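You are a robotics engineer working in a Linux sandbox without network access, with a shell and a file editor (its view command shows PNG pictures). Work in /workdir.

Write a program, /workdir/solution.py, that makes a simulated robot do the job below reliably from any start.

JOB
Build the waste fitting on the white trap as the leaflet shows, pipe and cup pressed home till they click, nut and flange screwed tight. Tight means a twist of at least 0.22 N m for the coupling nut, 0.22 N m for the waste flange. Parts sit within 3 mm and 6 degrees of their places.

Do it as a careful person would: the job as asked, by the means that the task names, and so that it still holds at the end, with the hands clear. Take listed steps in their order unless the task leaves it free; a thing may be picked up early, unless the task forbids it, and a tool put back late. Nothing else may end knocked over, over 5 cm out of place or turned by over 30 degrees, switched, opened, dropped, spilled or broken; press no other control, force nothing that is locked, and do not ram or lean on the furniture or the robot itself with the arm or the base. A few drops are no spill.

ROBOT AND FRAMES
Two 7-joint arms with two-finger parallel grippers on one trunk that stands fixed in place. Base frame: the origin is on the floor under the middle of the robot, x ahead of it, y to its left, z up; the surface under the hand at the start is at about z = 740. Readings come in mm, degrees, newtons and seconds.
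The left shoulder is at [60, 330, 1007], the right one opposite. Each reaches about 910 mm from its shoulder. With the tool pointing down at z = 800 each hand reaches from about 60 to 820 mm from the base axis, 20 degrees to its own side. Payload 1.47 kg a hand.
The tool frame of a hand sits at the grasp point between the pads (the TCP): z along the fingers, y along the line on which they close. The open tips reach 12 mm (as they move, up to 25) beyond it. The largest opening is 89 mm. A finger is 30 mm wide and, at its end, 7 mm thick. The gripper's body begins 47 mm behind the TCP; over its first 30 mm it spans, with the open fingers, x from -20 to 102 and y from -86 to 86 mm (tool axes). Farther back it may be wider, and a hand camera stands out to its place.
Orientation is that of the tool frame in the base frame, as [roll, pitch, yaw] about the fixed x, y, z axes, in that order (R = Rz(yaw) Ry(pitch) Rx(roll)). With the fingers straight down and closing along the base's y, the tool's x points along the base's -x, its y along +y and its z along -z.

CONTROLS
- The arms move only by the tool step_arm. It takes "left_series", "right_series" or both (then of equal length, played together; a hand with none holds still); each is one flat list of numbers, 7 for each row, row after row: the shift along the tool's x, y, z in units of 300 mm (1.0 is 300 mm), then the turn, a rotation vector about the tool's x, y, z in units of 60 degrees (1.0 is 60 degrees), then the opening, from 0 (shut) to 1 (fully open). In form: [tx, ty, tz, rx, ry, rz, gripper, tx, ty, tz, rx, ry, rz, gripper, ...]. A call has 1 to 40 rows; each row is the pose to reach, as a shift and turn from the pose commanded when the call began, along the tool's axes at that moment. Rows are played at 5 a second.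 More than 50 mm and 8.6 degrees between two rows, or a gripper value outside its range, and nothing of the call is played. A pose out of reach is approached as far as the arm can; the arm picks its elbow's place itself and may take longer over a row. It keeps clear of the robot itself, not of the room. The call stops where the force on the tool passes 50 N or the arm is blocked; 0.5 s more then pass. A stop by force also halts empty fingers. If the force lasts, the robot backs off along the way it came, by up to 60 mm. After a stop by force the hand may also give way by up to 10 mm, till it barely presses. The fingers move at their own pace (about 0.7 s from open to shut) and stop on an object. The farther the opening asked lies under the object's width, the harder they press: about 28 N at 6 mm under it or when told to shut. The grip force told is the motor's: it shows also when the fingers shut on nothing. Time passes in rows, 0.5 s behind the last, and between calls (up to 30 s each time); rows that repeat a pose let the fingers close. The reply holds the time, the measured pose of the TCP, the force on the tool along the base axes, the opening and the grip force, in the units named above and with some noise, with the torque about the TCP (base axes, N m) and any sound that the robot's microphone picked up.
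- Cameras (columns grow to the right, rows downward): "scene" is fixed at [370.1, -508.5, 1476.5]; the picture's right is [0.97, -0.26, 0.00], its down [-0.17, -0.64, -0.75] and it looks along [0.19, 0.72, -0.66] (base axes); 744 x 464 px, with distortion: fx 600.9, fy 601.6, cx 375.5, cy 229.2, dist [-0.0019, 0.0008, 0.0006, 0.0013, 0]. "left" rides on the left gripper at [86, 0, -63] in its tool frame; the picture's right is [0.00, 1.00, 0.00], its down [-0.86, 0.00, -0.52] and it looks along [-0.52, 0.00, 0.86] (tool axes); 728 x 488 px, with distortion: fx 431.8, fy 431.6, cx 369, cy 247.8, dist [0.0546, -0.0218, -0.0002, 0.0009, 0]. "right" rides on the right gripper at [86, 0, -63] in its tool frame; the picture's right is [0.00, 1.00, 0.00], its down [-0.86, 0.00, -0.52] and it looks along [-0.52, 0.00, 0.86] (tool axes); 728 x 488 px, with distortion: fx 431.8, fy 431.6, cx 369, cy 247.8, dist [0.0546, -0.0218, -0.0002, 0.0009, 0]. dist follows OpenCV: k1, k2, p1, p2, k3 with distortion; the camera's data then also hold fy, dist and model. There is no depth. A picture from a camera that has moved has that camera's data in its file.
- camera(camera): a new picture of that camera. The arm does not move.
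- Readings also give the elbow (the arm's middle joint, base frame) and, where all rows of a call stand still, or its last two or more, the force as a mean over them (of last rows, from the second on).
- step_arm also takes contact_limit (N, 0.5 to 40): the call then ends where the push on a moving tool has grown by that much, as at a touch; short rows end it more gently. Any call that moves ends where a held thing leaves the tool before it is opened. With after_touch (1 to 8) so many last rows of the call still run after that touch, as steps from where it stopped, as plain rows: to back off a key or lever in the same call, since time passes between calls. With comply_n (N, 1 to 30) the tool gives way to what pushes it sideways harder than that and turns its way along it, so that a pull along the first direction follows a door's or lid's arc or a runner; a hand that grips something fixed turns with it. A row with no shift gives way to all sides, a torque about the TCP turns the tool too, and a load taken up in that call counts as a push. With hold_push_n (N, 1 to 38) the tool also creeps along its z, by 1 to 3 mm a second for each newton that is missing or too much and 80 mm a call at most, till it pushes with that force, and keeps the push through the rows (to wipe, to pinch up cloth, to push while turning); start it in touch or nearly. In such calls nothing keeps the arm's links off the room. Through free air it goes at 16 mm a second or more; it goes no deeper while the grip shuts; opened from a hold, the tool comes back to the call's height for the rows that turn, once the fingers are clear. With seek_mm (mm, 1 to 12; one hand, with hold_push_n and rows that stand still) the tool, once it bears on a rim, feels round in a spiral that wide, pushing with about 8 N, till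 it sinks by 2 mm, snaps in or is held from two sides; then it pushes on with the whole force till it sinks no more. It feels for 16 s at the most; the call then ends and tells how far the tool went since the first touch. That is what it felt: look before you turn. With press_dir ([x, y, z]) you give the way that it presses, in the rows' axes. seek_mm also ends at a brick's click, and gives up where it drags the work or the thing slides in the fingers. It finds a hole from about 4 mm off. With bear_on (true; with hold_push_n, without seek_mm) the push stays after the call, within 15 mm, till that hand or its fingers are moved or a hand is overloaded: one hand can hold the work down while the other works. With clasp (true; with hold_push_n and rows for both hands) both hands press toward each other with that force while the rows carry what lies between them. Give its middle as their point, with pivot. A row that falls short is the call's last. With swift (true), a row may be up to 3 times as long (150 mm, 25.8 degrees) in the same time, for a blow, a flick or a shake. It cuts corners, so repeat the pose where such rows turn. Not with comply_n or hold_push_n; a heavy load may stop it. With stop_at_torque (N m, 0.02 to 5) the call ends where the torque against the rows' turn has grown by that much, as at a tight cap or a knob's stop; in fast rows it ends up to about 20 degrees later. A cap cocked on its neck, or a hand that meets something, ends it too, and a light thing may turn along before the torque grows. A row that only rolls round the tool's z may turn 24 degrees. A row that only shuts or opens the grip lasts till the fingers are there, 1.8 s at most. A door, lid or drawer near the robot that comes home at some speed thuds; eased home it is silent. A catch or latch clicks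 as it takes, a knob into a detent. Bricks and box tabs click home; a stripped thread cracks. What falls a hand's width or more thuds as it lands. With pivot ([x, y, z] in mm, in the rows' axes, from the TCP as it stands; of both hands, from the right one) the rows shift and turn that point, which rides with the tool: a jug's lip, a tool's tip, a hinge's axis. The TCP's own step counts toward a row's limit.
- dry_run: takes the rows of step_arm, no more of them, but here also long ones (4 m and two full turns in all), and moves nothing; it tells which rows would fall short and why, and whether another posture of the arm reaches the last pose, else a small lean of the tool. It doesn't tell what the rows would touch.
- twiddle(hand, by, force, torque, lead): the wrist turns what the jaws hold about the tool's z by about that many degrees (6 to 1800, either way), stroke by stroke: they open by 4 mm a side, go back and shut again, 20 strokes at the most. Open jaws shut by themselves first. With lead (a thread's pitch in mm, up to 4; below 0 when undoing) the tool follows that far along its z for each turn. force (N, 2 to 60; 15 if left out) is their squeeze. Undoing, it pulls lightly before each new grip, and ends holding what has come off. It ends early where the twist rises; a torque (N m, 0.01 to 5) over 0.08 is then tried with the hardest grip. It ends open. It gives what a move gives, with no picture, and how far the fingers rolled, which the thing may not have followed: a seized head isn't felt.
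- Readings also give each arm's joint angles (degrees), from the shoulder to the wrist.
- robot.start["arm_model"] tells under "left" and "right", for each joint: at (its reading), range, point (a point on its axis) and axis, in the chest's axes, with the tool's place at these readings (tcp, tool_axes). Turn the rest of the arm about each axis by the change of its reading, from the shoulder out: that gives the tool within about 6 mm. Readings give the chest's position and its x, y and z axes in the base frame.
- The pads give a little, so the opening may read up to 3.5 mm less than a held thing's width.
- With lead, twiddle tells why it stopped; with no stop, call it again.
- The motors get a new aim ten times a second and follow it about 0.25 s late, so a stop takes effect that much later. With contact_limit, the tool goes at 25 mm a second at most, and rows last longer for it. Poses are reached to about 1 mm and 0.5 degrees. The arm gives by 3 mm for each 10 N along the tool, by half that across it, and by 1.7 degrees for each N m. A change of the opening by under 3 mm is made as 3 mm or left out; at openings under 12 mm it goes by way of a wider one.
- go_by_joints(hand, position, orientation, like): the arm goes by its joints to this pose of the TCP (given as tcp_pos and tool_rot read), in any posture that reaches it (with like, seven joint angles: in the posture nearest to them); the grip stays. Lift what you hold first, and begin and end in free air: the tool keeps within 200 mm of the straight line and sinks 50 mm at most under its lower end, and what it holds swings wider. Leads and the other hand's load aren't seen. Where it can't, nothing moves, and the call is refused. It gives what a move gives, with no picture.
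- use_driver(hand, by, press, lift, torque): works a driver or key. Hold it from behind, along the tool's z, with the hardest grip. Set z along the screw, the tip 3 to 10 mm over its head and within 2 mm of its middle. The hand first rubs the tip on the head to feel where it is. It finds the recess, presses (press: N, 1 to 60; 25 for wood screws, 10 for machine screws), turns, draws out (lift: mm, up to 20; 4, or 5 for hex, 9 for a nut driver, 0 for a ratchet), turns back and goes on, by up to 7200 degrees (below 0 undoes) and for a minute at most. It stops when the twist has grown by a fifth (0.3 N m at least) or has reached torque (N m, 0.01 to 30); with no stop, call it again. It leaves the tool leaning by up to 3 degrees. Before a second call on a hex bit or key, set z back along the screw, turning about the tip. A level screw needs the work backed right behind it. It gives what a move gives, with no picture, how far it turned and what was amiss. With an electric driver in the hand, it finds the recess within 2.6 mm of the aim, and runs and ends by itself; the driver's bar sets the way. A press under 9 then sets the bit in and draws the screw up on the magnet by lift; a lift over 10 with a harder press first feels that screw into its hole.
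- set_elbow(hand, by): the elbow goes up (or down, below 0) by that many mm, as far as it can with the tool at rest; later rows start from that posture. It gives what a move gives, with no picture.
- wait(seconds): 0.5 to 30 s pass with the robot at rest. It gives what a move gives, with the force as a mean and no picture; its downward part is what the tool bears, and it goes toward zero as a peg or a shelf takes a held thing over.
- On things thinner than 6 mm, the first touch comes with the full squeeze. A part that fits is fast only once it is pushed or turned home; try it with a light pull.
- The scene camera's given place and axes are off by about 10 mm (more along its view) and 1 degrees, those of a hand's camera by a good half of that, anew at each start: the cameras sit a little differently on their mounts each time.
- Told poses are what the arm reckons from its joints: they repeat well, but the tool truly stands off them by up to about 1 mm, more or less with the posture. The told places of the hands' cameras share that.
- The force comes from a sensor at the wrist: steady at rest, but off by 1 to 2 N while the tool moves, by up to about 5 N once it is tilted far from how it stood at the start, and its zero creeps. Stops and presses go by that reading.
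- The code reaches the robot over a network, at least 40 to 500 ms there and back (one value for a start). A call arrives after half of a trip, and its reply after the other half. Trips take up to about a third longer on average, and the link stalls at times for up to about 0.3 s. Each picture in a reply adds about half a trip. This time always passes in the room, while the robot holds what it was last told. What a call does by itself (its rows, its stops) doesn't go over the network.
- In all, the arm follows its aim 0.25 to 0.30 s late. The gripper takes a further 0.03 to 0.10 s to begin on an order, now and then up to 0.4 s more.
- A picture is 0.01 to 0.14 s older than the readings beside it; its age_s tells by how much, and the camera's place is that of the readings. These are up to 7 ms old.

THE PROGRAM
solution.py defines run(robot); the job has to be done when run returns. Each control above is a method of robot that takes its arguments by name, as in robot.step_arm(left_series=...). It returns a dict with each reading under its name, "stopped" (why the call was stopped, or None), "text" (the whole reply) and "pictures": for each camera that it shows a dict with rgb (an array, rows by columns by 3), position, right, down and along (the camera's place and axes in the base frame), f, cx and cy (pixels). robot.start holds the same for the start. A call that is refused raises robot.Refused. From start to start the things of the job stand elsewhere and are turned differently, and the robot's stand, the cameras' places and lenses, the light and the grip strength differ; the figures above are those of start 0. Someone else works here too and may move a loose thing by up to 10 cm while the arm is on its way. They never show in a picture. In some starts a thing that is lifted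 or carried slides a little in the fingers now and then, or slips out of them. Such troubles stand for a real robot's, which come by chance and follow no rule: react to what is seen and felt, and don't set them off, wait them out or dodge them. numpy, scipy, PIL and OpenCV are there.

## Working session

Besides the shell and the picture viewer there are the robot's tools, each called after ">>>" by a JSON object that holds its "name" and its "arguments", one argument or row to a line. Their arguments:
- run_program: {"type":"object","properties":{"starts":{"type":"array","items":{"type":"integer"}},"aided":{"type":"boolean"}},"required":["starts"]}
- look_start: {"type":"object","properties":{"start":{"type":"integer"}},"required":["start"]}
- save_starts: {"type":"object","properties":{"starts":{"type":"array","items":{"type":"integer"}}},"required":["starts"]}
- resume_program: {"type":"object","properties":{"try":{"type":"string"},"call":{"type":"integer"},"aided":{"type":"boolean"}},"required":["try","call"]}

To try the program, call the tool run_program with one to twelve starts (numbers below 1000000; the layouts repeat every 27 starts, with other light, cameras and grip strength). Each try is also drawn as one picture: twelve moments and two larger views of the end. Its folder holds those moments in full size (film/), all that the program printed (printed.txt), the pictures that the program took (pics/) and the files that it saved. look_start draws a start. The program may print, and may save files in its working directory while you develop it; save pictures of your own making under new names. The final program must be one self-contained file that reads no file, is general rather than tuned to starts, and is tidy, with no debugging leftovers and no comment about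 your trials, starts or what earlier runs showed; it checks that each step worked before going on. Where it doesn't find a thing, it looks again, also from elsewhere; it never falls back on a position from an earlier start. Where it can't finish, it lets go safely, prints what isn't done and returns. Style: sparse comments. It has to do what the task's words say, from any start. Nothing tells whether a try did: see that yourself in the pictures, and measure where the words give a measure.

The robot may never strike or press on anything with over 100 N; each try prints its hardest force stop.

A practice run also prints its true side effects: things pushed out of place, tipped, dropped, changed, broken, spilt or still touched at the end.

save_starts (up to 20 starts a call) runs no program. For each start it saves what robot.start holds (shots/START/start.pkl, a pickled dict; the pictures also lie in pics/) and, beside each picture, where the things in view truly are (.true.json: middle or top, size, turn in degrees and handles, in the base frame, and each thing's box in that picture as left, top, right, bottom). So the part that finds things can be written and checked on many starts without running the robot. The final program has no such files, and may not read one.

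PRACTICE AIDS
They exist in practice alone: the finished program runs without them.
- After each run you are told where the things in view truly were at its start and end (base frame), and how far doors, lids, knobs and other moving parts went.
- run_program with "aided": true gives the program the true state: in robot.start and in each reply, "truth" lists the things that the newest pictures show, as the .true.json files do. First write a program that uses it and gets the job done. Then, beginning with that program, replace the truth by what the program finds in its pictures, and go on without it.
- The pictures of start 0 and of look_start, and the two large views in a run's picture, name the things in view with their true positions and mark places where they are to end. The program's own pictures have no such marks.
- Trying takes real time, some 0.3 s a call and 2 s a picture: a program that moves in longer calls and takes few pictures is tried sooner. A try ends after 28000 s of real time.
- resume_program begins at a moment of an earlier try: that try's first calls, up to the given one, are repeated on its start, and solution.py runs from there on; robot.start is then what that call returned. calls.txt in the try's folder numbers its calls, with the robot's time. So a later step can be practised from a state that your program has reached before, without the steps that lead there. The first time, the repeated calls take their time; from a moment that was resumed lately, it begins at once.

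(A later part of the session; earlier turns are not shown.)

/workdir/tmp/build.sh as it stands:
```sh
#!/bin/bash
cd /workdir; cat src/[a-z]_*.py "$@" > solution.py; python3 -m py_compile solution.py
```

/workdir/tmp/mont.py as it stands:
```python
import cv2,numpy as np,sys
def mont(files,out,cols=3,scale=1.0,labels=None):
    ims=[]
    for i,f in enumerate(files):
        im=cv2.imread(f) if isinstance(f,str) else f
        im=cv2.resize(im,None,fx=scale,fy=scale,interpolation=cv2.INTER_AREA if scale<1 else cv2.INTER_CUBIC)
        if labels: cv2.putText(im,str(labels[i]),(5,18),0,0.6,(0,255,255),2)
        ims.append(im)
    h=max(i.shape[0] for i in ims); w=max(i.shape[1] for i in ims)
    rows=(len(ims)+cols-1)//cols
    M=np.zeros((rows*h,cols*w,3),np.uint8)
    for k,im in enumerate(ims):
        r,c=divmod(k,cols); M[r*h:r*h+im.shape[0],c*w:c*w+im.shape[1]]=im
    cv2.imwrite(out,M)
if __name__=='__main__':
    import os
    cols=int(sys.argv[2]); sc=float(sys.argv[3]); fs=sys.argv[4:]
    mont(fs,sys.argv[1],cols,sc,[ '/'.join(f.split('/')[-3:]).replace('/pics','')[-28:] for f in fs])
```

```bash
cd /workdir && cat src/e_plan.py
```

```text
# ---------------------------------------------------------------- planning

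class Grip(namedtuple("Grip", "width at deep wall", defaults=[0])):
    """width: the jaws' reading on the part; at: where along its axis it is taken; deep: how far the tips pass
    that point; wall: for a ring taken by its wall, how far the TCP stands off its axis."""

    @property
    def ready(self):
        return self.width + (12 if self.wall else 15)

    def place(self, thing, axes):
        return thing.at(self.at) + (self.deep - tip_reach(self.width)) * axes[:, 2]


# grip, stem: how the part is taken, and how when it stands on its head.
# meets, enters, rests, home: its foot's height over the table where it meets the stack, where it is past every
# rim, where it is let go, and when it is seated. press: the opening at which the finger tips bear on its top.
Part = namedtuple("Part", "grip stem meets enters rests home press")
PARTS = {
    "pipe": Part(Grip(31.4, 52, 12), Grip(31.4, 18, 12), 92.5, 0, 70, 66, 21),
    "seal": Part(Grip(11.9, 4, 0, 13.9), None, 138, 0, 136.5, 92.3, 28),
    "nut": Part(Grip(49.7, 13, 9), Grip(49.7, 9, 9), 138, 118, 89.5, 82.5, None),
    "cup": Part(Grip(54.3, 38, 15), Grip(45.6, 24, 9), 138, 135, 124.4, 123, 39),
    "gasket": Part(Grip(9.2, 4, 0.6, 23.3), None, 168, 0, 166.5, 163, 45),
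    "flange": Part(Grip(58.3, 24, 13), Grip(38.6, 8, 8), 172, 165, 158.8, 152, None),
    "plug": Part(Grip(39.7, 24, 9), Grip(29.7, 8, 8), 180, 177, 171, 160, None),
}
RING_LEANS = {"seal": (0,), "gasket": (0, 9)}  # a finger that leans more wedges itself in the ring
HOVER = 60.0
Pose = namedtuple("Pose", "effort hand place axes")


def grip_on(name, thing):
    return PARTS[name].stem if thing.upended else PARTS[name].grip


def too_deep(name, held):
    """Whether a ring has slid so far up the fingers that their tips would meet the stack before it does."""
    grip, axes = PARTS[name].grip, swing(held.axis, UP)
    return grip.wall and lowest_tip(axes, grip.width) < (axes @ held.foot)[2] - 2.5


class Planner:
    """Chooses hands and poses that are within reach and clear of everything on the bench."""

    def __init__(self, bench, hands):
        self.bench, self.hands = bench, hands

    def rate(self, hand, place, axes, opening, but=None, rises=(0, 30, HOVER)):
        """The pose with a measure of how awkward it is, or None if it cannot be taken from above."""
        if np.linalg.norm(place - 240 * axes[:, 2] - hand.chain.shoulder) > 780:
            return None
        points = hand_points(opening) @ axes.T + place
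        room = min((HOUSING @ axes[2]).min() + place[2] - self.bench.table,
                   self.bench.room(np.vstack([points + rise * UP for rise in rises]), but))
        joints = hand.chain.solve(place, axes) if room > 2.5 else None
        if joints is None or hand.chain.solve(place + rises[-1] * UP, axes) is None:
            return None
        yaw, lean, roll = attitude_of(axes)
        twist = abs(wrap(yaw - hand.chain.azimuth(place)))
        effort = 2 * np.hypot(lean, roll) + 0.05 * twist + 0.3 * max(0, 60 - joints[3]) + 0.15 * max(0, 22 - room) ** 2
        return Pose(effort, hand, place, axes)

    @staticmethod
    def easiest(poses):
        return sorted(filter(None, poses), key=lambda pose: pose.effort)

    def grasps(self, name, thing, leans):
        grip, poses = grip_on(name, thing), []
        if grip.wall and thing.lying:
            return []
        yaws = (bearing(thing.axis), bearing(-thing.axis)) if abs(thing.axis[2]) < 0.96 else range(0, 360, 15)
        for yaw, lean, aside, hand in product(yaws, leans, {grip.wall, -grip.wall}, self.hands):
            axes = attitude(yaw, lean)
            place = grip.place(thing, axes) + aside * axes[:, 1]
            if grip.wall:
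                place[2] -= 15 * abs(axes[2, 0])  # both corners of a leaning finger have to be inside the ring
            for clear in (0.5,) if grip.wall else (2, 8.5):
                place[2] = max(place[2], thing.lowest + clear - lowest_tip(axes, grip.ready))
                if pose := self.rate(hand, place, axes, grip.ready, name):
                    poses.append(pose)
                    break
        return self.easiest(poses)

    def settings(self, hand, name, held):
        """The poses in which the hand holds the part upright on the stack."""
        if held.axis[2] > -0.6 or too_deep(name, held):
            return []
        turns = [turn(UP * yaw) @ swing(held.axis, UP) for yaw in range(0, 360, 15)]
        foot = hand.trap.at(PARTS[name].rests + 12)
        return self.easiest(self.rate(hand, foot - axes @ held.foot, axes, PARTS[name].grip.ready, name)
                            for axes in turns)

    def grasp_for_stack(self, name, thing):
        """A grasp from which the same hand can set the part on the stack, or None."""
        if thing.upended or self.bench.covers(thing):
            return None
        grasps, plans = self.grasps(name, thing, (45, 32) if thing.lying else RING_LEANS.get(name, (0, 10, 20))), []
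        for hand in self.hands:
            tried = set()
            for grasp in (grasp for grasp in grasps if grasp.hand is hand):
                held = thing.into(grasp.place, grasp.axes)
                kind = tuple(np.round(held.foot / 3))
                if kind not in tried:
                    tried.add(kind)
                    plans += [grasp._replace(effort=grasp.effort + setting.effort)
                              for setting in self.settings(hand, name, held)[:1]]
        return next(iter(self.easiest(plans)), None)

    def any_grasp(self, name, thing):
        leans = RING_LEANS.get(name, (0, 10, 20, 30, -15))
        return None if self.bench.covers(thing) else next(iter(self.grasps(name, thing, leans)), None)

    def pushes(self, name, thing, way):
        """The poses from which shut fingers push the part that way."""
        behind, poses = np.max((thing.middle - thing.world(thing.shape.points)) @ way), []
        heights = (3, 8) if not PARTS[name].grip.wall else (1.4 * thing.shape.radius if thing.lying else 2,)
        for twist, lean, clear, hand in product(range(0, 360, 45), (0, 25, 45), heights, self.hands):
            axes = attitude(bearing(way) + twist, lean)
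            tips = hand_points(0)[:40] @ axes.T
            spot = thing.middle - (behind + np.ptp(tips @ way) / 2 + 8) * way - tips.mean(0)
            poses.append(self.rate(hand, np.r_[spot[:2], thing.lowest + clear - lowest_tip(axes, 0)], axes, 0))
        return self.easiest(poses)

    def nudges(self, name, thing):
        """Ways (pose, opening, stroke) in which the fingers push or draw the part into the open, best first."""
        points, grip, plans = thing.world(thing.shape.points) + 6 * UP, grip_on(name, thing), []
        grasps = self.grasps(name, thing, (0, 15, 30, 45, 58, -15, -30))
        for way in (heading(bearing(thing.axis) + a) for a in range(0, 360, 15)):
            draws = [pose for pose in grasps if not grip.wall or (pose.place - thing.middle) @ way > 0.6 * grip.wall]
            means = (self.pushes(name, thing, way), 0, 200 * abs(np.cross(thing.axis, way)[2])), (draws, grip.ready, 40)
            for stroke, (poses, opening, cost) in product((50 * way, 25 * way), means):
                rooms = [self.bench.room(points + share * stroke, name) for share in (0, 0.3, 0.6, 1)]
                goal = thing.moved(stroke - 6 * way)
                if min(rooms) < min(rooms[0], 3) - 1 or goal.middle[0] < 330:
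                    continue
                free = (pose for pose in poses if all(
                    self.rate(pose.hand, pose.place + share * stroke, pose.axes, opening, name)
                    for share in (1, 0.6, 0.3)))
                if pose := next(free, None):
                    cost += 400 * (self.any_grasp(name, goal) is None) + 4 * max(0, goal.middle[0] - 750)
                    cost += 6 * self.bench.covers(goal) - 4 * rooms[-1]
                    plans.append((pose.effort + cost, pose, opening, stroke))
        if not plans:
            raise Trouble("no hand can get at it")
        return [plan[1:] for plan in sorted(plans, key=lambda plan: plan[0])]

    def laying(self, hand, name, held, axes, handy=True):
        """A pose that lays the held part down at a free spot; if handy, where it can be taken for the stack."""
        spots = [np.array([x, y, self.bench.table]) for x in range(420, 661, 40) for y in range(-320, 361, 40)]
        for spot in sorted(spots, key=lambda spot: np.linalg.norm(spot - hand.place)):
            if not self.bench.is_free(spot, name):
                continue
            turns = [turn(UP * yaw) @ axes for yaw in range(0, 360, 20)]
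            laid = [held.out_of(spot, axes).put_on(spot) for axes in turns]
            poses = self.easiest(self.rate(hand, thing.foot - axes @ held.foot, axes, hand.opening + 15, name)
                                 for thing, axes in zip(laid, turns))
            for pose in poses[:8 if laid[0].lying else 1]:
                thing = held.out_of(pose.place, pose.axes)
                if not handy or all(self.grasp_for_stack(name, thing.moved(6 * heading(a))) for a in (0, 120, 240)):
                    return pose
        if handy:
            return self.laying(hand, name, held, axes, False)
        raise Trouble("there is no room to lay it down")

    def over_stack(self, height, hover, opening, preferred, ahead=0):
        """An upright pose with the finger tips at that height of the stack, of the preferred hand if it can."""
        for hand in sorted(self.hands, key=lambda hand: hand is not preferred):
            pose = self.rate(hand, hand.trap.at(height + tip_reach(opening)),
                             attitude(hand.chain.azimuth(hand.trap.foot) + ahead), opening, rises=(hover,))
            if pose:
                return pose
        raise Trouble("the stack is out of reach")

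    def route(self, hand, place, axes, but):
        """Waypoints that take the hand and its load to the pose, over all that is in the way."""
        points = hand_points(max(hand.asked, hand.opening))
        if hand.held is not None:
            points = np.vstack([points, hand.held.world(hand.held.shape.points)])

        def room(pose):
            world = points @ pose[1].T + pose[0]
            return min(self.bench.room(world, but), world[:, 2].min() - self.bench.table)

        start, goal = (hand.place, hand.axes), (place, axes)
        at_ends = min(room(start), room(goal)) - 1
        for margin, level in product((18, 7), np.arange(max(hand.place[2], place[2]), 1180, 20)):
            first, last = (hand.chain.within_reach(np.r_[end[:2], level], turned) for end, turned in (start, goal))
            across = [hand.chain.within_reach(*pose) for pose in hand.path(first, [last])[2:-1:3]] + [last]
            waypoints = [first, *across, goal]
            if (min(map(room, hand.path(first, across, 12))) >= margin
                    and min(map(room, hand.path(start, waypoints, 12))) >= min(margin, at_ends)):
                return waypoints
        raise Trouble("there is no free way for the hand")
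```

```bash
cd /workdir && cat src/f_job.py
```

```text
# ---------------------------------------------------------------- the job

TIGHT = 0.38
ATTEMPTS = 12
MEETING = np.array([470.0, 0.0, 1030.0])


class Job:
    def __init__(self, robot):
        self.robot = robot
        self.hands = [Hand(robot, side) for side in ("left", "right")]
        self.bench = Bench()
        self.planner = Planner(self.bench, self.hands)
        self.upset = set()
        self.misses = self.vain_nudges = 0
        self.active = self.hands[0]

    # ------------------------------------------------------------ moving

    def travel(self, hand, place, axes, but=None):
        for other in self.hands:
            if other is not hand and not other.near(*other.home):
                self.move(other, *other.home)
        self.active = hand
        self.move(hand, place, axes, but)

    def move(self, hand, place, axes, but=None):
        for attempt in range(4):
            if attempt > 1 or hand.twisted():
                high = np.r_[hand.place[:2], max(hand.place[2], self.clear_level(hand))], hand.axes
                hand.glide(hand.chain.within_reach(*high))
                hand.repose(hand.place, hand.axes)
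            if attempt and np.linalg.norm(hand.place - place) < 20:
                hand.glide((place, axes))
            else:
                hand.glide(*self.planner.route(hand, place, axes, but))
            if hand.near(place, axes):
                return
        raise Trouble("the hand does not get to its place")

    def clear_level(self, hand):
        top = max(thing.at(thing.shape.height)[2] for thing in self.bench.fixed())
        return top + (90 if hand.held is None else 130)

    # ------------------------------------------------------------ looking

    def prepare(self):
        """Finds the trap, the leaflet and the parts, and calibrates both cameras on the trap."""
        for hand in self.hands:
            hand.repose(*hand.home)
        for offset in (0, 50, -40):
            views = self.sweep(offset, abs(offset))
            if self.bench.find_trap(sum(views, [])) and self.bench.find_leaflet(sum(views, [])):
                break
        else:
            raise Trouble("the trap or the leaflet's stand is not to be seen")
        for hand, seen in zip(self.hands, views):
            self.calibrate(hand)
            for view in seen:
                view.remount(hand.mount)
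        self.bench.trap = self.hands[0].trap.moved((self.hands[1].trap.foot - self.hands[0].trap.foot) / 2)
        self.bench.table = self.bench.trap.foot[2]
        self.bench.find_leaflet(sum(views, []))
        self.bench.update(sum(views, []))

    def sweep(self, aside=0, higher=0, outward=0):
        """Views of the whole table from each hand."""
        views = []
        for hand in self.hands:
            views.append([])
            side = np.sign(hand.home[0][1])
            for x, y, lean in ((450, 330, 22), (640, 330, 31), (640, 70, 31), (450, 70, 22)):
                place = np.array([x, (y + aside) * side, 1020.0 + higher])
                hand.glide(hand.chain.within_reach(place, attitude(0, lean, outward * side)))
                views[-1].append(hand.look())
            hand.glide(hand.home)
        return views

    def calibrate(self, hand):
        trap, views = self.bench.trap, []
        for twist, lean, distance in ((-110, 0, 100), (0, 25, 130), (110, 0, 100), (55, 12, 140), (-55, 12, 140)):
            axes = attitude(hand.chain.azimuth(trap.foot) + twist, lean)
            views.append(self.look_from(hand, trap.at(60) - distance * axes[:, 2], axes))
            try:
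                hand.mount, hand.trap = calibrate(views, trap)
                return
            except Trouble:
                continue
        raise Trouble("the camera cannot be calibrated on the trap")

    def look_from(self, hand, place, axes):
        """A view from that pose, or from as near to it as reach and room allow."""
        place, axes = hand.chain.within_reach(place, axes)
        while self.bench.room(hand_points(FULL_OPENING) @ axes.T + place) < 22:
            place, axes = hand.chain.within_reach(place + 15 * UP, axes)
        hand.asked = FULL_OPENING
        self.travel(hand, place, axes)
        return hand.look()

    def nearest_hand(self, point):
        return min(self.hands, key=lambda hand: np.linalg.norm(point - hand.chain.shoulder))

    def views_around(self, point, twists, distance):
        hand, spot = self.nearest_hand(point), self.bench.ground(np.maximum(point, [380, -np.inf, 0]))
        attitudes = [attitude(hand.chain.azimuth(spot) + twist, 22) for twist in twists]
        return [self.look_from(hand, spot - distance * axes[:, 2], axes) for axes in attitudes]

    def ever_wider(self, near):
        """Sets of views: around the point first, and then over the whole table."""
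        if near is not None:
            yield self.views_around(near, (0,), 220)
            yield self.views_around(near, (70, -70), 280)
        self.withdraw()
        for offsets in ((0, 0, 0), (60, 0, 25), (50, 50, 0)):
            yield sum(self.sweep(*offsets), [])

    def search(self, name, near):
        for views in self.ever_wider(near):
            self.bench.loose.pop(name, None)
            self.bench.update(views, self.upset)
            if name in self.bench.loose and (name not in self.upset or PARTS[name].grip.wall or self.confirm(name)):
                return
            self.upset.add(name)
        self.bench.loose.pop(name, None)
        raise Lost("it is not to be found")

    def confirm(self, name):
        """Looks aslant at a part that may have fallen, to be sure of it and of which end is which."""
        thing = self.bench.loose[name]
        spot, toward = self.bench.ground(thing.middle), bearing(thing.axis)
        hand = self.nearest_hand(spot)
        azimuth = hand.chain.azimuth(spot)
        view = self.look_from(hand, spot + 85 * UP, attitude(azimuth + wrap(2 * (toward - azimuth)) / 2 * thing.lying))
        seen, score = self.bench.either_way(view, name, thing, True)
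        if score > 0.35:
            self.bench.loose[name] = seen
        return score > 0 or view.shows(thing.world(thing.shape.points), self.bench.fixed()).mean() < 0.7

    def check_load(self, hand):
        """Finds how the part sits in the fingers now."""
        view, others = hand.look(), self.bench.fixed()
        slack = [1, 0.5, 1, 0.7, 2, 0.3]
        thing, support = view.fit(hand.load, slack, hand.axes, others)
        tilts = [hand.load.moved(0, turn(hand.axes[:, 1] * tilt)) for tilt in range(-24, 25, 8)]
        shifts = lattice(1, 12, 12, basis=hand.axes[:, [0, 2]])
        slid = best_first(view.slide(tilted, shifts, others) for tilted in tilts)[0][0]
        slid, slid_support = view.fit(slid, [3, 1, 3, 1.5, 6, 0.3], hand.axes, others)
        if slid_support > support + 0.08:
            thing, support = slid, slid_support
        if support < 0.3:
            raise Trouble("it does not show in the fingers")
        hand.held = thing.into(hand.place, hand.axes)

    def on_stack(self, hand, name):
        """The part as it sits on the stack, or None; one that lies askew up there counts as loose again."""
        def centred(thing):
            return np.hypot(*(thing.middle - hand.trap.foot)[:2]) < 3 and angle_between(thing.axis, UP) < 15

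        part, views, doubtful, others = PARTS[name], [], [], self.bench.fixed()
        top = max(part.meets, part.rests + SHAPES[name].height)
        middle, span = (part.rests + part.home) / 2, (part.rests - part.home) / 2 + 3
        for twist in (0, 70):
            view = self.look_from(hand, hand.trap.at(top + 50), attitude(hand.chain.azimuth(hand.trap.foot) + twist))
            thing = view.slide(Thing(SHAPES[name], hand.trap.at(middle)), lattice(0.7, 1.5, 1.5, span), others)[0]
            thing, support = view.fit(thing, [0.7, 0.7, 2, 3, 3, 0.01], others=others)
            if centred(thing) and colour_suits(view, name, thing, thing.world(thing.shape.top)):
                if support > 0.62:
                    return thing
                if name != "plug":  # fastening puts the other parts to the test
                    doubtful.append((thing, support))
            views.append(view)
        thing, score = best_first([*doubtful, self.bench.perched(views, name, hand.trap.at(part.meets))])[0]
        if score > 0.45:
            if centred(thing):
                return thing
            self.bench.loose[name] = thing
        return None

    # ------------------------------------------------------------ handling

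    def take(self, name, grasp):
        hand, thing = grasp.hand, self.bench.loose[name]
        grip, wanted = grip_on(name, thing), thing.into(grasp.place, grasp.axes)
        hand.asked = grip.ready
        self.misses += 1
        self.travel(hand, grasp.place + HOVER * UP, grasp.axes)
        for rise in (HOVER, 20):
            seen, score = self.bench.sight(hand.look(), name, thing, 8, self.bench.fixed(), name in self.upset)
            if score < 0.35:
                raise Trouble("it is no longer where it was")
            spin = turn(UP * wrap(bearing(seen.axis) - bearing(thing.axis)) * thing.lying)
            thing = self.bench.loose[name] = thing.moved((seen.middle - thing.middle) * [1, 1, 0], spin)
            axes = thing.axes @ wanted.axes.T
            place = thing.foot - axes @ wanted.foot
            if rise == HOVER and hand.glide((place + 20 * UP, axes), step=5, contact_limit=5):
                raise Trouble("something is in the way of the fingers")
        hand.settle(place + 14 * UP, axes, tolerance=0.8)
        if hand.glide((place, axes), step=3, contact_limit=4) and hand.place[2] > place[2] + 2:
            raise Trouble("something is in the way of the fingers")
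        if grip.wall and hand.shift(-9 * UP, step=1, contact_limit=2):
            felt = np.clip(lowest_tip(hand.axes) + hand.place[2] - thing.lowest, -2.5, 2.5) * UP
            place, thing = place + felt, thing.moved(felt)
        hand.settle(place, axes, tolerance=0.8, height_tolerance=0.3 if grip.wall else 0.9)
        hand.jaws(0)
        held = thing.into(hand.place, hand.axes)
        held = held.moved(0, swing(held.axis, unit(held.axis * [1, 0, 1])))
        hand.last_held = held.moved((wanted.at(grip.at) - held.at(grip.at)) * [1 if grip.wall else 0, 1, 0])
        hand.taken = hand.axes
        if abs(hand.opening - grip.width) > 2.2:
            raise Trouble("the fingers did not get it")
        hand.held, self.misses = hand.last_held, 0
        del self.bench.loose[name]
        hand.shift(HOVER * UP, step=15)
        self.check_load(hand)

    def let_go(self, hand, name):
        grip = PARTS[name].grip
        if not grip.wall:
            hand.held = None
            hand.jaws(hand.opening + 14)
            hand.shift(HOVER * UP, step=12)
            return
        # A ring jams on the finger inside it; twisting to and fro as the jaws open frees it.
        hand.push(9)
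        centre, hand.held = hand.load.middle, None
        hand.jaws(grip.width + 3.2)
        hand.push(2.5, 5)
        turns = [turn(UP * twist) for twist in (5, 10, 15, 10, 5, 0, -5, -10, -15, -10, -5, 0, 5, 10, 5, 0)]
        hand.play([(centre + rotation @ (hand.place - centre), rotation @ hand.axes) for rotation in turns],
                  [grip.width + wider for wider in [3.2] * 4 + [6.4] * 6 + [9.7] * 6])
        hand.shift(24 * UP, step=3)
        if self.clings(hand):
            raise Trouble("it sticks to the finger")
        hand.shift((HOVER - 24) * UP)

    @staticmethod
    def clings(hand):
        """Shuts the jaws in the air to find out whether a ring is still on a finger."""
        hand.jaws(0)
        if hand.opening > 5:
            hand.held = hand.last_held
        return hand.held is not None

    def lay_down(self, hand, name, handy=True):
        pose = self.planner.laying(hand, name, hand.held, hand.taken, handy)
        self.travel(hand, pose.place + HOVER * UP, pose.axes)
        hand.glide((pose.place + 15 * UP, pose.axes), step=5, contact_limit=4)
        hand.shift(-25 * UP, step=2, contact_limit=3)
        laid = hand.load
        self.let_go(hand, name)
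        self.bench.loose[name] = laid

    def hand_over(self, giver, name):
        """Rights a part that is held upside down: the hands meet level, and the other one takes its top."""
        grip, side = PARTS[name].grip, np.sign(giver.home[0][1])
        taker = next(hand for hand in self.hands if hand is not giver)
        axes, offered = attitude(90 * side, 80), attitude(0, 0, -100 * side)
        offered = swing(offered @ giver.held.axis, -axes[:, 2]) @ offered
        self.travel(giver, MEETING - offered @ giver.held.middle, offered)
        self.check_load(giver)
        load, place = giver.load, grip.place(giver.load, axes)
        taker.asked = grip.ready
        self.move(taker, place - 90 * axes[:, 2], axes)
        taker.glide((place - 40 * axes[:, 2], axes), step=12)
        if not taker.glide((place, axes), step=5, contact_limit=5):
            taker.settle(place, axes, tolerance=0.8)
            taker.jaws(0)
        taken, leaver = abs(taker.opening - grip.width) < 2.2, taker
        if taken:
            self.active, leaver, giver.held = taker, giver, None
            taker.held, taker.taken = load.into(taker.place, taker.axes), attitude(0)
        leaver.jaws(leaver.opening + 14)
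        leaver.shift(-90 * leaver.axes[:, 2], step=12)
        if not taken:
            raise Trouble("the other hand did not get it")
        self.check_load(taker)

    def nudge(self, name):
        thing, self.misses = self.bench.loose[name], 0
        plans = self.planner.nudges(name, thing)
        pose, opening, stroke = plans[3 * self.vain_nudges % len(plans)]
        self.vain_nudges += 1
        hand = pose.hand
        hand.asked = opening
        self.travel(hand, pose.place + HOVER * UP, pose.axes)
        hand.settle(pose.place + 25 * UP, pose.axes, tolerance=0.8)
        if not hand.glide((pose.place, pose.axes), step=4, contact_limit=4):
            if not PARTS[name].grip.wall:
                hand.jaws(0)
            hand.shift(stroke, step=4, contact_limit=5)
            hand.jaws(opening)
            hand.shift(-3 * unit(stroke))
        hand.shift(HOVER * UP, step=12)
        self.upset.add(name)
        self.search(name, thing.middle + stroke / 2)
        if np.linalg.norm(self.bench.loose[name].middle - thing.middle) > 10:
            self.vain_nudges = 0

    def fetch(self, name):
        """Gets the part into a hand that can set it on the stack; pushes, turns or re-lays it if need be."""
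        for _ in range(8):
            hand = self.holder
            if hand is None:
                thing = self.bench.loose[name]
                grasp = self.planner.grasp_for_stack(name, thing) or self.planner.any_grasp(name, thing)
                if grasp and self.misses < 3:
                    self.take(name, grasp)
                else:
                    self.nudge(name)
            elif self.planner.settings(hand, name, hand.held):
                return hand
            elif hand.held.axis[2] > 0.8:
                self.hand_over(hand, name)
            else:
                self.lay_down(hand, name)
                self.search(name, self.bench.loose[name].middle)
        raise Trouble("it cannot be brought into a handy place")

    def aim(self, hand, name, height):
        """Holds the part upright over the stack with its foot at that height."""
        self.check_load(hand)
        if too_deep(name, hand.held):
            raise Trouble("it has slid up the fingers")
        axes = swing(hand.load.axis, UP) @ hand.axes
        hand.settle(hand.trap.at(height) - axes @ hand.held.foot, axes, hand.held.foot)

    def set_on(self, hand, name):
        part = PARTS[name]
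        axes = self.planner.settings(hand, name, hand.held)[0].axes
        self.travel(hand, hand.trap.at(part.meets + 25) - axes @ hand.held.foot, axes)

        def between(low, high):
            return low <= hand.level(hand.load.foot) < high

        for attempt in range(3):
            self.aim(hand, name, part.meets + 10)
            self.aim(hand, name, part.meets + 4)
            hand.shift((part.rests - part.meets - 12) * UP, step=1.5, contact_limit=3)
            if between(part.rests + 2.5, np.inf):
                hand.push(6)
                hand.push(1.5, 3)
                self.check_load(hand)
            if between(max(part.enters, part.rests + 2.5), np.inf) and attempt:
                hand.push(8, seek_mm=4)
                hand.push(1.5, 3)
            # What has entered and binds is pushed on; lifting it would pull the stack apart.
            for force in (6, 12, 18, 24, 30, 36):
                if between(part.rests + 2.5, part.enters):
                    hand.push(force)
                    hand.push(1.5, 3)
            if between(0, max(part.enters, part.rests + 2.5)):
                return self.let_go(hand, name)
            hand.shift((hand.trap.at(part.meets + 20) - hand.load.foot) * UP, step=6)
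        raise Trouble("it does not go on")

    def bear_on(self, name):
        """Sets the finger tips on the top of the part."""
        part = PARTS[name]
        pose = self.planner.over_stack(part.rests + SHAPES[name].height + 6, 20, part.press, self.active)
        hand = pose.hand
        hand.asked = part.press + 5
        self.travel(hand, pose.place + 15 * UP, pose.axes)
        hand.gauge(part.press)
        hand.settle(pose.place, pose.axes, tolerance=0.35)
        hand.shift(-11 * UP, step=1.5, contact_limit=3)
        return hand

    def back_off(self, hand, name):
        hand.push(1.5, 5)
        hand.jaws(max(hand.opening, PARTS[name].press) + 12)
        hand.shift((PARTS[name].rests + SHAPES[name].height + 25 - hand.level(hand.tips)) * UP, step=10)

    def click(self, name):
        """Presses the part with growing force till it is heard to click."""
        def clicked():
            return any("snap" in listener.sounds for listener in self.hands)

        hand = self.bear_on(name)
        for force in (12, 20, 28, 35, 38, 38):
            if not clicked():
                hand.push(force)
        self.back_off(hand, name)
        if not clicked():
            raise Trouble("it does not click")

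    def slide_down(self, name):
        """Pushes a ring to its seat: the seal first to the pipe's rim, then past it, then closely along the pipe."""
        part = PARTS[name]
        hand, seat, force = self.bear_on(name), part.home + SHAPES[name].height + 1.2, 13
        stages = [(part.press, seat)]
        if name == "seal":
            stages = [(part.press, part.meets + 2.5), (33.8, part.meets - 4.5), (32.7, seat)]
        for opening, goal in stages:
            if opening != part.press:
                hand.ease_off(1.5)
                hand.gauge(opening)
            for _ in range(25):
                before = hand.level(hand.tips)
                if before > part.meets - 1.5 and opening != part.press and abs(hand.force[2]) < 3:
                    hand.settle(np.r_[hand.trap.foot[:2], hand.place[2]], hand.axes, tolerance=0.3)
                hand.push(force, 8 if before - goal > 12 else 4)
                now, spread = hand.level(hand.tips), hand.opening - opening
                arrived = now < goal + (force - 13) / 15 and spread < 2.5
                if arrived or spread >= 2.5 or force > 35:
                    break
                if before - now < (3 if before - goal > 12 else 1):
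                    force += 3
                on_rim = abs(now - part.meets) < 1.5 and force > 16
                if before - now < 1 and spread < -0.5 or before - now < 0.5 and on_rim:
                    hand.ease_off(3 * on_rim)
                    hand.gauge(opening := opening + 0.4)
            if not arrived:
                self.back_off(hand, name)
                raise Trouble("it does not slide home")
        hand.push(force, 4)
        self.back_off(hand, name)

    def screw(self, name, height):
        grip = PARTS[name].grip
        tips = height + grip.at - grip.deep + 1
        hover = min(HOVER, PARTS[name].meets + 38 - tips)
        pose = self.planner.over_stack(tips, hover, grip.width, self.active, 65)
        hand = pose.hand
        hand.asked = grip.ready
        self.travel(hand, pose.place + hover * UP, pose.axes)
        if hand.glide((pose.place, pose.axes), step=5, contact_limit=5):
            raise Trouble("something is in the way of the fingers")
        hand.settle(pose.place, pose.axes)
        for by in (1440, 480):
            hand.note(self.robot.twiddle(hand=hand.side, by=by, force=20, torque=TIGHT, lead=2.0))
            if hand.stopped:
                break
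        tight = "rose to the torque" in hand.stopped
        hand.asked = max(hand.opening, grip.ready)
        hand.shift(hover * UP, step=12)
        hand.play([(hand.place, turn(UP * back) @ hand.axes) for back in range(8, 90, 8)])
        if not tight:
            raise Trouble("it does not get tight")

    # ------------------------------------------------------------ the steps

    @property
    def holder(self):
        return next((hand for hand in self.hands if hand.held is not None), None)

    def fit(self, name):
        """Brings the part home from wherever it is now."""
        part = PARTS[name]
        if self.holder or name in self.bench.loose:
            self.set_on(self.fetch(name), name)
        seen = self.on_stack(self.active, name)
        if seen is None:
            raise Trouble("it does not sit on the stack")
        if name != "plug":
            if part.press is None:
                self.screw(name, self.active.level(seen.foot))
            elif part.grip.wall:
                self.slide_down(name)
            else:
                self.click(name)
            seen = self.on_stack(self.active, name)
        if seen is None or not -4 < self.active.level(seen.foot) - part.home < 3.5:
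            raise Trouble("it is not seated")
        self.bench.built[name] = Thing(SHAPES[name], self.bench.trap.at(part.home))

    def recover(self, name, regrasp):
        """Lifts the hand clear and finds out where the part is."""
        hand = self.active
        spot = self.bench.loose[name].middle if name in self.bench.loose else hand.tips
        if hand.held is None and hand.asked == 0:
            hand.jaws(PARTS[name].grip.ready)
        if hand.place[2] < self.clear_level(hand):
            at_stack = np.hypot(*(hand.tips - hand.trap.foot)[:2]) < 40
            rise = PARTS[name].meets + 20 - hand.level(hand.tips) if at_stack else 0
            hand.shift(max(rise, HOVER / 2) * UP, step=8)
        if hand.held is not None or PARTS[name].grip.wall and self.clings(hand):
            self.bench.loose.pop(name, None)
            if regrasp:
                self.lay_down(hand, name)
                self.search(name, self.bench.loose[name].middle)
        elif name in self.bench.loose and hand.level(spot) < 60:
            self.search(name, spot)
        else:
            self.bench.loose.pop(name, None)
            if self.on_stack(hand, name) is None and name not in self.bench.loose:
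                self.search(name, spot)

    def complete(self, name):
        """Fits the part, with new attempts after any trouble; tells whether it is home."""
        for hand in self.hands:
            hand.sounds = ""
        for attempt in range(ATTEMPTS):
            try:
                if attempt:
                    self.recover(name, attempt % 2 == 0)
                elif name not in self.bench.loose:
                    self.search(name, None)
                self.fit(name)
                return True
            except (Trouble, self.robot.Refused) as trouble:
                print(f"{name}: {trouble}")
                if isinstance(trouble, Lost):
                    break
                if name not in self.bench.loose or self.active.level(self.bench.loose[name].middle) > 60:
                    self.upset.add(name)
        return False

    def withdraw(self):
        for hand in self.hands:
            hand.asked = FULL_OPENING
            if not hand.near(*hand.home):
                self.move(hand, *hand.home)

    def finish(self, name):
        """Lays down what is still held and takes the hands away."""
        if self.bench.leaflet is None:  # the hands have not yet left their height
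            return
        for _ in range(3):
            try:
                if self.holder:
                    self.lay_down(self.holder, name, handy=False)
                self.withdraw()
                return
            except (Trouble, self.robot.Refused) as trouble:
                print(f"letting go: {trouble}")


def run(robot):
    job, left = Job(robot), list(PARTS)
    try:
        job.prepare()
        while left and job.complete(left[0]):
            left.pop(0)
    except (Trouble, robot.Refused) as trouble:
        print(f"stopped: {trouble}")
    job.finish(next(iter(left), None))
    print("not fitted: " + ", ".join(left) if left else "the waste fitting is built")
```

```bash
cd /workdir && ls runs/075_start1014 runs/076_start1014 runs/075_start1020 runs/076_start1020; ls runs/075_start1014/pics | head -30; cat tmp/x_log.py tmp/x_resume2.py tmp/x4.py; cat tmp/ed.py; cat tmp/t9.py; cat tmp/summ.py
```

```text
runs/075_start1014:
calls.txt
film.png
printed.txt
solution.py

runs/075_start1020:
calls.txt
film.png
printed.txt
solution.py

runs/076_start1014:
calls.txt
film.png
log.txt
printed.txt
solution.py
state_cup.pkl
state_flange.pkl
state_gasket.pkl
state_nut.pkl
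state_pipe.pkl
state_plug.pkl
state_seal.pkl

runs/076_start1020:
calls.txt
film.png
log.txt
printed.txt
solution.py
state_cup.pkl
state_flange.pkl
state_gasket.pkl
state_nut.pkl
state_pipe.pkl
state_plug.pkl
state_seal.pkl


# ---- dev logging
np.set_printoptions(precision=1, suppress=True, linewidth=200)
STATE = {'name': None, 'truth': {}, 'clock': 0}
import builtins
LOGF = open('log.txt', 'w')
def log(*a): builtins.print('%4d' % STATE['clock'], *a, file=LOGF, flush=True)
def print(*a): log('!!', *a); builtins.print('%d' % STATE['clock'], *a)
_note = Hand.note
def _loud(self, reply):
    STATE['clock'] = reply['clock']
    extra = [l for l in reply['text'].split('\n') if not l.startswith(('left_', 'right_', 'chest', 'clock', 'left joints', 'right joints')) and 'as much as was asked' not in l and 'stops so far' not in l]
    if extra and reply['clock'] > 0: log('  >>', [e.split('; the commanded')[0][:200] for e in extra])
    return _note(self, reply)
Hand.note = _loud
def _look(self):
    reply = self.robot.camera(camera=self.side)
    STATE['truth'] = {t['name'].split()[-1]: t for t in reply.get('truth') or []}
    return View(reply['pictures'][self.side], self.mount, (self.place, self.axes, self.opening))
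Hand.look = _look
def vs_truth(thing):
    t = STATE['truth'].get(STATE['name'])
    return '' if t is None or thing is None else 'err %s tilt %.0f/%s' % (thing.middle - t['centre'], angle_between(thing.axis, UP), t['tilt'])
def wrapm(cls, fn, before=None, after=None):
    old = getattr(cls, fn)
    def new(self, *a, **k):
        if before: before(self, *a, **k)
        r = old(self, *a, **k)
        if after: after(self, r, *a, **k)
        return r
    setattr(cls, fn, new)
_fit = View.fit
def _fit2(self, *a, **k):
    r = _fit(self, *a, **k); STATE.setdefault('sup', []).append(round(r[1], 2)); return r
View.fit = _fit2
def tell(h): return '%s %s %s w%.1f F%s' % (h.side[0], h.place, attitude_of(h.axes).round(), h.opening, h.force)
wrapm(Job, 'fit', lambda j, n: (STATE.update(name=n), log('==', n)))
wrapm(Job, 'calibrate', after=lambda j, r, h: log('calib', h.side, h.mount, h.trap.foot))
wrapm(Bench, 'update', after=lambda b, r, *a: log('loose', ' '.join('%s(%d,%d%s)' % (n, *t.middle[:2], '' if t.axis[2] > .8 else ',t%.0f b%.0f' % (angle_between(t.axis, UP), bearing(t.axis))) for n, t in b.loose.items())))
wrapm(Job, 'take', lambda j, n, g: log('take', g.hand.side, g.place, attitude_of(g.axes).round(), 'effort %.0f' % g.effort))
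wrapm(Job, 'check_load', lambda j, h: STATE.update(was=h.held), lambda j, r, h: log('  load', h.held.middle - STATE['was'].middle, 'turn %.1f' % angle_between(h.held.axis, STATE['was'].axis), STATE['sup'][-2:], 'w', h.opening, vs_truth(h.load)))
wrapm(Job, 'on_stack', after=lambda j, r, h, n: log('  stack', r and r.foot - h.trap.foot, STATE['sup'][-1], vs_truth(r)))
wrapm(Job, 'let_go', lambda j, h, n: log('  let go', tell(h), h.held and h.load.foot - h.trap.foot))
wrapm(Job, 'lay_down', lambda j, h, n, *a, **k: log('lay down'))
wrapm(Hand, 'push', after=lambda h, r, f, *a, **k: f > 2 and log('  push', f, k or '', 'tips', h.tips - h.trap.foot, 'w', h.opening, h.force))
wrapm(Hand, 'repose', lambda h, *a: STATE['clock'] > 10 and log('  repose', h.joints.round()))

import pickle
def _dump(j, n):
    T = lambda t: t and (t.foot, t.axes)
    pickle.dump(dict(mount=[h.mount for h in j.hands], traps=[T(h.trap) for h in j.hands], trap=T(j.bench.trap), table=j.bench.table, leaflet=j.bench.leaflet,
                     loose={k: T(t) for k, t in j.bench.loose.items()}, built={k: T(t) for k, t in j.bench.built.items()}, active=j.hands.index(j.active)), open('state_%s.pkl' % n, 'wb'))
    log('state', n, 'after call', STATE['calls'])
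wrapm(Job, 'complete', _dump)
def restore(robot, path):
    d = pickle.load(open(path, 'rb')); j = Job(robot)
    for h, m, t in zip(j.hands, d['mount'], d['traps']): h.mount, h.trap = m, Thing(TRAP, *t)
    j.bench.trap, j.bench.table, j.bench.leaflet = Thing(TRAP, *d['trap']), d['table'], d['leaflet']
    j.bench.loose = {k: Thing(SHAPES[k], *t) for k, t in d['loose'].items()}
    j.bench.built = {k: Thing(SHAPES[k], *t) for k, t in d['built'].items()}
    j.active = j.hands[d['active']]
    return j
STATE['calls'] = 0
def _count(*a, **k): STATE['calls'] += 1
wrapm(Hand, 'look', _count)
wrapm(Hand, 'note', lambda h, r: r is not h.robot.start and _count())
wrapm(Hand, 'gauge', after=lambda h, r, w: log('  gauge', w, '->', h.opening, 'asked %.1f' % h.asked))
def _jaws_after(h, r, w):
    if w == 0 and h.level(h.tips) < 70: log('  shut w', h.opening, 'low corner %.1f' % h.level(h.place + lowest_tip(h.axes, h.opening) * UP), h.force)
wrapm(Hand, 'jaws', after=_jaws_after)
def _shift_after(h, r, by, *a, **k):
    if k.get('contact_limit') == 2: log('  touch', r, 'low corner %.1f' % h.level(h.place + lowest_tip(h.axes, h.opening) * UP), h.force)
wrapm(Hand, 'shift', after=_shift_after)
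wrapm(Bench, 'perched', after=lambda b, r, *a: r[1] > 0.35 and log('  perched %.2f' % r[1], r[0].middle - b.trap.foot, vs_truth(r[0])))
wrapm(Bench, 'sight', after=lambda b, r, *a: STATE.update(sc=STATE.get('sc', [])[-3:] + [round(float(r[1]), 2)]))
wrapm(Job, 'confirm', lambda j, n: STATE.update(was=j.bench.loose[n]), lambda j, r, n: log('  confirm', r, 'turned %.0f' % angle_between(STATE['was'].axis, j.bench.loose[n].axis), STATE['sc'][-2:], vs_truth(j.bench.loose[n])))
wrapm(Job, 'hand_over', lambda j, h, n: log('hand over'))
wrapm(Job, 'nudge', lambda j, n: log('nudge'))

def run(robot):
    j = restore(robot, '/workdir/runs/%s/state_%s.pkl' % (RUN, NAMES[0]))
    name = NAMES[0]; STATE['name'] = name
    j.active = j.hands[ACTIVE]
    j.bench.loose.pop(name, None); j.upset.add(name)
    try:
        j.search(name, np.array(NEAR))
    except Trouble as t:
        print('search', t); return
    for name in NAMES:
        if not j.complete(name): break
    builtins.print(list(j.bench.built))
RUN='076_start1020'; NAMES=['plug']; ACTIVE=1; NEAR=[610.,-90,800]
def edit(p, *pairs):
    p='/workdir/src/'+p; s=open(p).read()
    for pair in pairs:
        if len(pair)==3:
            a,b,new=pair; assert s.count(a)==1,(p,s.count(a),a); i=s.index(a); j=s.index(b,i); s=s[:i]+new+s[j:]
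        else:
            a,b=pair; assert s.count(a)==1,(p,s.count(a),a); s=s.replace(a,b)
    open(p,'w').write(s)
from dev import *
import pickle
class R: pass
def job_from(run, name, start):
    r=R(); r.start=pickle.load(open(f'/workdir/shots/{start%27}/start.pkl','rb'))
    d=pickle.load(open(f'/workdir/runs/{run}/state_{name}.pkl','rb')); j=Job(r)
    for h, m, t in zip(j.hands, d['mount'], d['traps']): h.mount, h.trap = m, Thing(TRAP, *t)
    j.bench.trap, j.bench.table, j.bench.leaflet = Thing(TRAP, *d['trap']), d['table'], d['leaflet']
    j.bench.loose = {k: Thing(SHAPES[k], *t) for k, t in d['loose'].items()}
    j.bench.built = {k: Thing(SHAPES[k], *t) for k, t in d['built'].items()}
    return j
if __name__=='__main__':
    j=job_from('047_start7','pipe',7); b=j.bench; th=b.loose['pipe']
    print(b.trap.foot, bearing(b.trap.axes[:,0]), th.foot, th.axis)
    for grip in (12,20,28,36,44,52,60):
      for lean in (0,18,30,45):
        for yaw in (bearing(th.axis), bearing(-th.axis)):
            axes=attitude(yaw,lean); place=th.at(grip)+(12-tip_reach(31.4))*axes[:,2]
            pts=hand_points(46.4)@axes.T+place
            rs=[min(t.shape.gap(t.own(pts+r*UP)) for r in (0,30,60)) for t in b.fixed()]
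            ft=np.abs(b.trap.own(pts))
            print(grip,lean,round(yaw),np.array(rs),[round((ft-box).max(1).min(),1) for box in ([55,70,5],[12,53,32])], [h.chain.solve(place,axes) is not None for h in j.hands]) if lean in (0,45) else 0
"""summ.py RUNPREFIX : anomalies in the logs"""
import sys,glob,re
for d in sorted(glob.glob('/workdir/runs/%s_*'%sys.argv[1]),key=lambda d:int(d.split('start')[1])):
    name=None; out=[]; last={}
    for l in open(d+'/log.txt'):
        t=l[:4].strip(); b=l[5:].rstrip()
        if b.startswith('=='): name=b[3:]
        if 'seek' in b: out.append(f'{t} {name} seek')
        if b.startswith('lay down'): out.append(f'{t} {name} lay')
        if b.startswith('  >>') and not re.search(r"heard: snap'\]|fingers rolled: 10\d\d.*rose to the torque|left the tool|push on the tool|contact",b): out.append(f'{t} {name} {b[5:150]}')
        m=re.match(r'  push (\d+)',b)
        if m: last[name]=max(last.get(name,0),int(m[1]))
        if b.startswith('  stack [') :
            v=[float(x) for x in b[9:].split(']')[0].split()]; last[name+'z']=v[2]
        if b.startswith('  load') and name:
            m=re.search(r'turn ([\d.]+) \[([\d.]+), ([\d.]+)\]',b)
            if m and (float(m[1])>5 or max(float(m[2]),float(m[3]))<0.5): out.append(f'{t} {name} {b[2:90]}')
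    print(d.split('/')[-1],' '.join('%s %sN %s'%(n[:2],last.get(n,''),last.get(n+'z')) for n in 'pipe seal nut cup gasket flange plug'.split()))
    for o in out: print('     ',o)ls: cannot access 'runs/075_start1014/pics': No such file or directory
```

```bash
cd /workdir && cat runs/075_start1014/printed.txt; sed -n 85,140p runs/075_start1014/calls.txt; cat runs/075_start1020/printed.txt
```

```text
seal: it slipped out of the fingers
seal: it is not to be found
not fitted: seal, nut, cup, gasket, flange, plug
85 174.6 s step_arm
86 179.9 s step_arm
87 180.1 s camera
88 182.8 s step_arm
89 182.9 s camera
90 184.0 s step_arm
91 184.9 s step_arm
92 186.6 s step_arm
93 188.2 s step_arm
94 189.2 s step_arm
95 190.1 s step_arm
96 191.0 s step_arm
97 191.9 s step_arm
98 192.8 s step_arm
99 193.7 s step_arm
100 195.2 s step_arm
101 196.7 s step_arm
102 196.8 s camera
103 199.1 s step_arm
104 200.6 s step_arm
105 202.1 s step_arm
106 203.8 s step_arm
107 206.5 s step_arm
108 206.7 s camera
109 209.8 s step_arm
110 210.0 s camera
111 218.7 s step_arm
112 222.7 s step_arm
113 222.8 s camera
114 227.1 s step_arm
115 227.2 s camera
116 232.1 s step_arm
117 232.3 s camera
118 239.5 s step_arm
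119 240.8 s step_arm
120 241.0 s camera
121 243.0 s step_arm
122 243.2 s camera
123 246.4 s step_arm
124 246.5 s camera
125 249.3 s step_arm
126 249.5 s camera
127 252.5 s step_arm
128 253.8 s step_arm
129 254.0 s camera
130 256.1 s step_arm
131 256.3 s camera
132 258.9 s step_arm
133 259.1 s camera
134 261.2 s step_arm
135 261.4 s camera
136 265.2 s step_arm
137 272.4 s step_arm
138 272.5 s camera
139 274.6 s step_arm
140 274.7 s camera
pipe: it is no longer where it was
seal: it does not slide home
plug: it slipped out of the fingers
plug: there is no free way for the hand
plug: it is no longer where it was
plug: the hand met something on its way
plug: there is no free way for the hand
plug: the fingers did not get it
plug: the fingers did not get it
the waste fitting is built
```

```bash
cd /workdir && echo "RUN='076_start1014'; NAMES=['seal']; ACTIVE=1; NEAR=[550.,-40,800]" > tmp/x4.py; tmp/build.sh tmp/x_log.py tmp/x4.py tmp/x_resume2.py; cat tmp/dev.py; cat tmp/at.py; grep -n "loose" runs/076_start1014/log.txt | head
```

```text
import sys,glob,time,json,pickle; sys.path.insert(0,'/workdir/tmp')
exec(''.join(open(f).read() for f in sorted(glob.glob('/workdir/src/[a-z]_*.py'))))
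from cam0 import load
from mont import mont
np.set_printoptions(precision=2,suppress=True,linewidth=170)
CAM=np.array([[0,1,0],[-.8559,0,-.5172],[-.5172,0,.8559]]).T
def V(f,m=np.zeros(6),w=88.8):
    p=load(f); v=View(p,m)
    if 'scene' not in f:
        R=v.told[1]@CAM.T; v.hand=(v.told[0]-R@[86,0,-63.5],R,w)
    return v
def TR(s):
    T={}
    for f in glob.glob(f'/workdir/shots/{s%27}/pics/*.true.json'):
        for t in json.load(open(f))['things']:
            if ' ' in t['name']: T[t['name'].split()[1]]=t
    return T
def draw(v,things,others=(),sc=1):
    im=cv2.resize(np.clip(v.image[...,::-1]*1.2,0,255).astype('u1'),None,fx=sc,fy=sc)
    for t in things:
        for p in (v.pixels(t.world(v.outline(t,others)[0]))+.5)*sc-.5: cv2.circle(im,(int(round(p[0])),int(round(p[1]))),0 if sc==1 else 1,(0,255,255),-1)
    return im
"""at.py out cols x0,y0,x1,y1 scale run:time ...  montage of the pictures taken nearest to these times"""
import sys,glob,cv2; sys.path.insert(0,'/workdir/tmp')
from mont import mont
def pic(run,t):
    d=glob.glob('/workdir/runs/'+run)[0]
    fs=[f for f in sorted(glob.glob(d+'/pics/*.png')) if not f.split('/')[-1].startswith('000')]
    calls=[float(l.split()[1]) for l in open(d+'/calls.txt') if 'camera' in l]
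    calls=calls[-len(fs):] if len(calls)>len(fs) else calls
    k=min(range(len(calls)),key=lambda k:abs(calls[k]-t)); return fs[k],calls[k]
if __name__=='__main__':
    x0,y0,x1,y1=map(int,sys.argv[3].split(',')); ims=[];lab=[]
    for a in sys.argv[5:]:
        r,t=a.split(':'); f,tt=pic(r,float(t)); ims.append(cv2.imread(f)[y0:y1,x0:x1]); lab.append('%s %.0f %s'%(r[-6:],tt,f.split('/')[-1][:5]))
    mont(ims,sys.argv[1],int(sys.argv[2]),float(sys.argv[4]),lab)
4:  71 loose seal(552,-8) gasket(635,-166) pipe(747,222,t90 b87) flange(438,-30) nut(550,-81) cup(684,139) plug(674,-284)
```

>>> {"name": "resume_program", "arguments": {
  "try": "075_start1014",
  "call": 110,
  "aided": true
}}

```text
start 1014: the program ran to its end; ended at 319 s after 61 calls; force stops 0; side effects: none; picture: runs/077_start1014/film.png
truly, at the start (base frame, mm): pipe seal middle [552.0, -9.0, 744.0], turned -93.0 degrees; waste gasket middle [634.0, -167.0, 744.0], turned 172.0 degrees; basin plug middle [673.0, -285.0, 755.0], turned 38.0 degrees; tail pipe middle [747.0, 221.0, 756.0], turned -139.0 degrees; coupling nut middle [550.0, -82.0, 751.0], turned -116.0 degrees; waste cup middle [684.0, 138.0, 762.0], turned -172.0 degrees; waste flange middle [439.0, -32.0, 754.0], turned -65.0 degrees
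truly, at the end (base frame, mm): pipe seal middle [550.0, -55.0, 758.0], turned -40.0 degrees; waste gasket middle [634.0, -167.0, 744.0], turned 172.0 degrees; basin plug middle [673.0, -285.0, 755.0], turned 38.0 degrees; tail pipe middle [650.0, 0.0, 842.0], turned 73.0 degrees; coupling nut middle [550.0, -83.0, 751.0], turned -116.0 degrees; waste cup middle [684.0, 138.0, 762.0], turned -172.0 degrees; waste flange middle [439.0, -32.0, 754.0], turned -65.0 degrees
318 search it is not to be found
```

```bash
cd /workdir && cp tmp/solution_final1.py solution.py; ls runs/077_start1014/pics | head -40; cat runs/077_start1014/log.txt; cd tmp; python3 -c "
import glob,cv2
from mont import mont
fs=[f for f in sorted(glob.glob('/workdir/runs/077_start1014/pics/*.png')) if 'scene' not in f][:6]
mont([cv2.imread(f) for f in fs],'/workdir/tmp/m.png',2,1.0,[f[-14:] for f in fs])
"
```

```text
138_right.json
138_right.png
140_right.json
140_right.png
143_right.json
143_right.png
145_right.json
145_right.png
149_left.json
149_left.png
151_left.json
151_left.png
153_left.json
153_left.png
155_left.json
155_left.png
159_right.json
159_right.png
161_right.json
161_right.png
163_right.json
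163_right.png
165_right.json
165_right.png
169_left.json
169_left.png
171_left.json
171_left.png
173_left.json
173_left.png
175_left.json
175_left.png
178_right.json
178_right.png
181_right.json
181_right.png
183_right.json
183_right.png
185_right.json
185_right.png
 210   >> ['taken']
 210   >> ['taken']
 213 loose gasket(634,-166) flange(438,-31) nut(550,-82) cup(684,139) plug(674,-284)
 223 loose gasket(633,-166) cup(684,138) flange(438,-31) plug(672,-284) nut(549,-81)
 256 loose gasket(634,-166) flange(438,-31) nut(550,-81) cup(684,139) plug(673,-283)
 287 loose gasket(634,-166) cup(684,138) flange(439,-31) plug(673,-284) nut(550,-81)
 318 loose gasket(635,-166) nut(550,-81) cup(685,139) flange(438,-30) plug(673,-284)
 318 !! search it is not to be found
```

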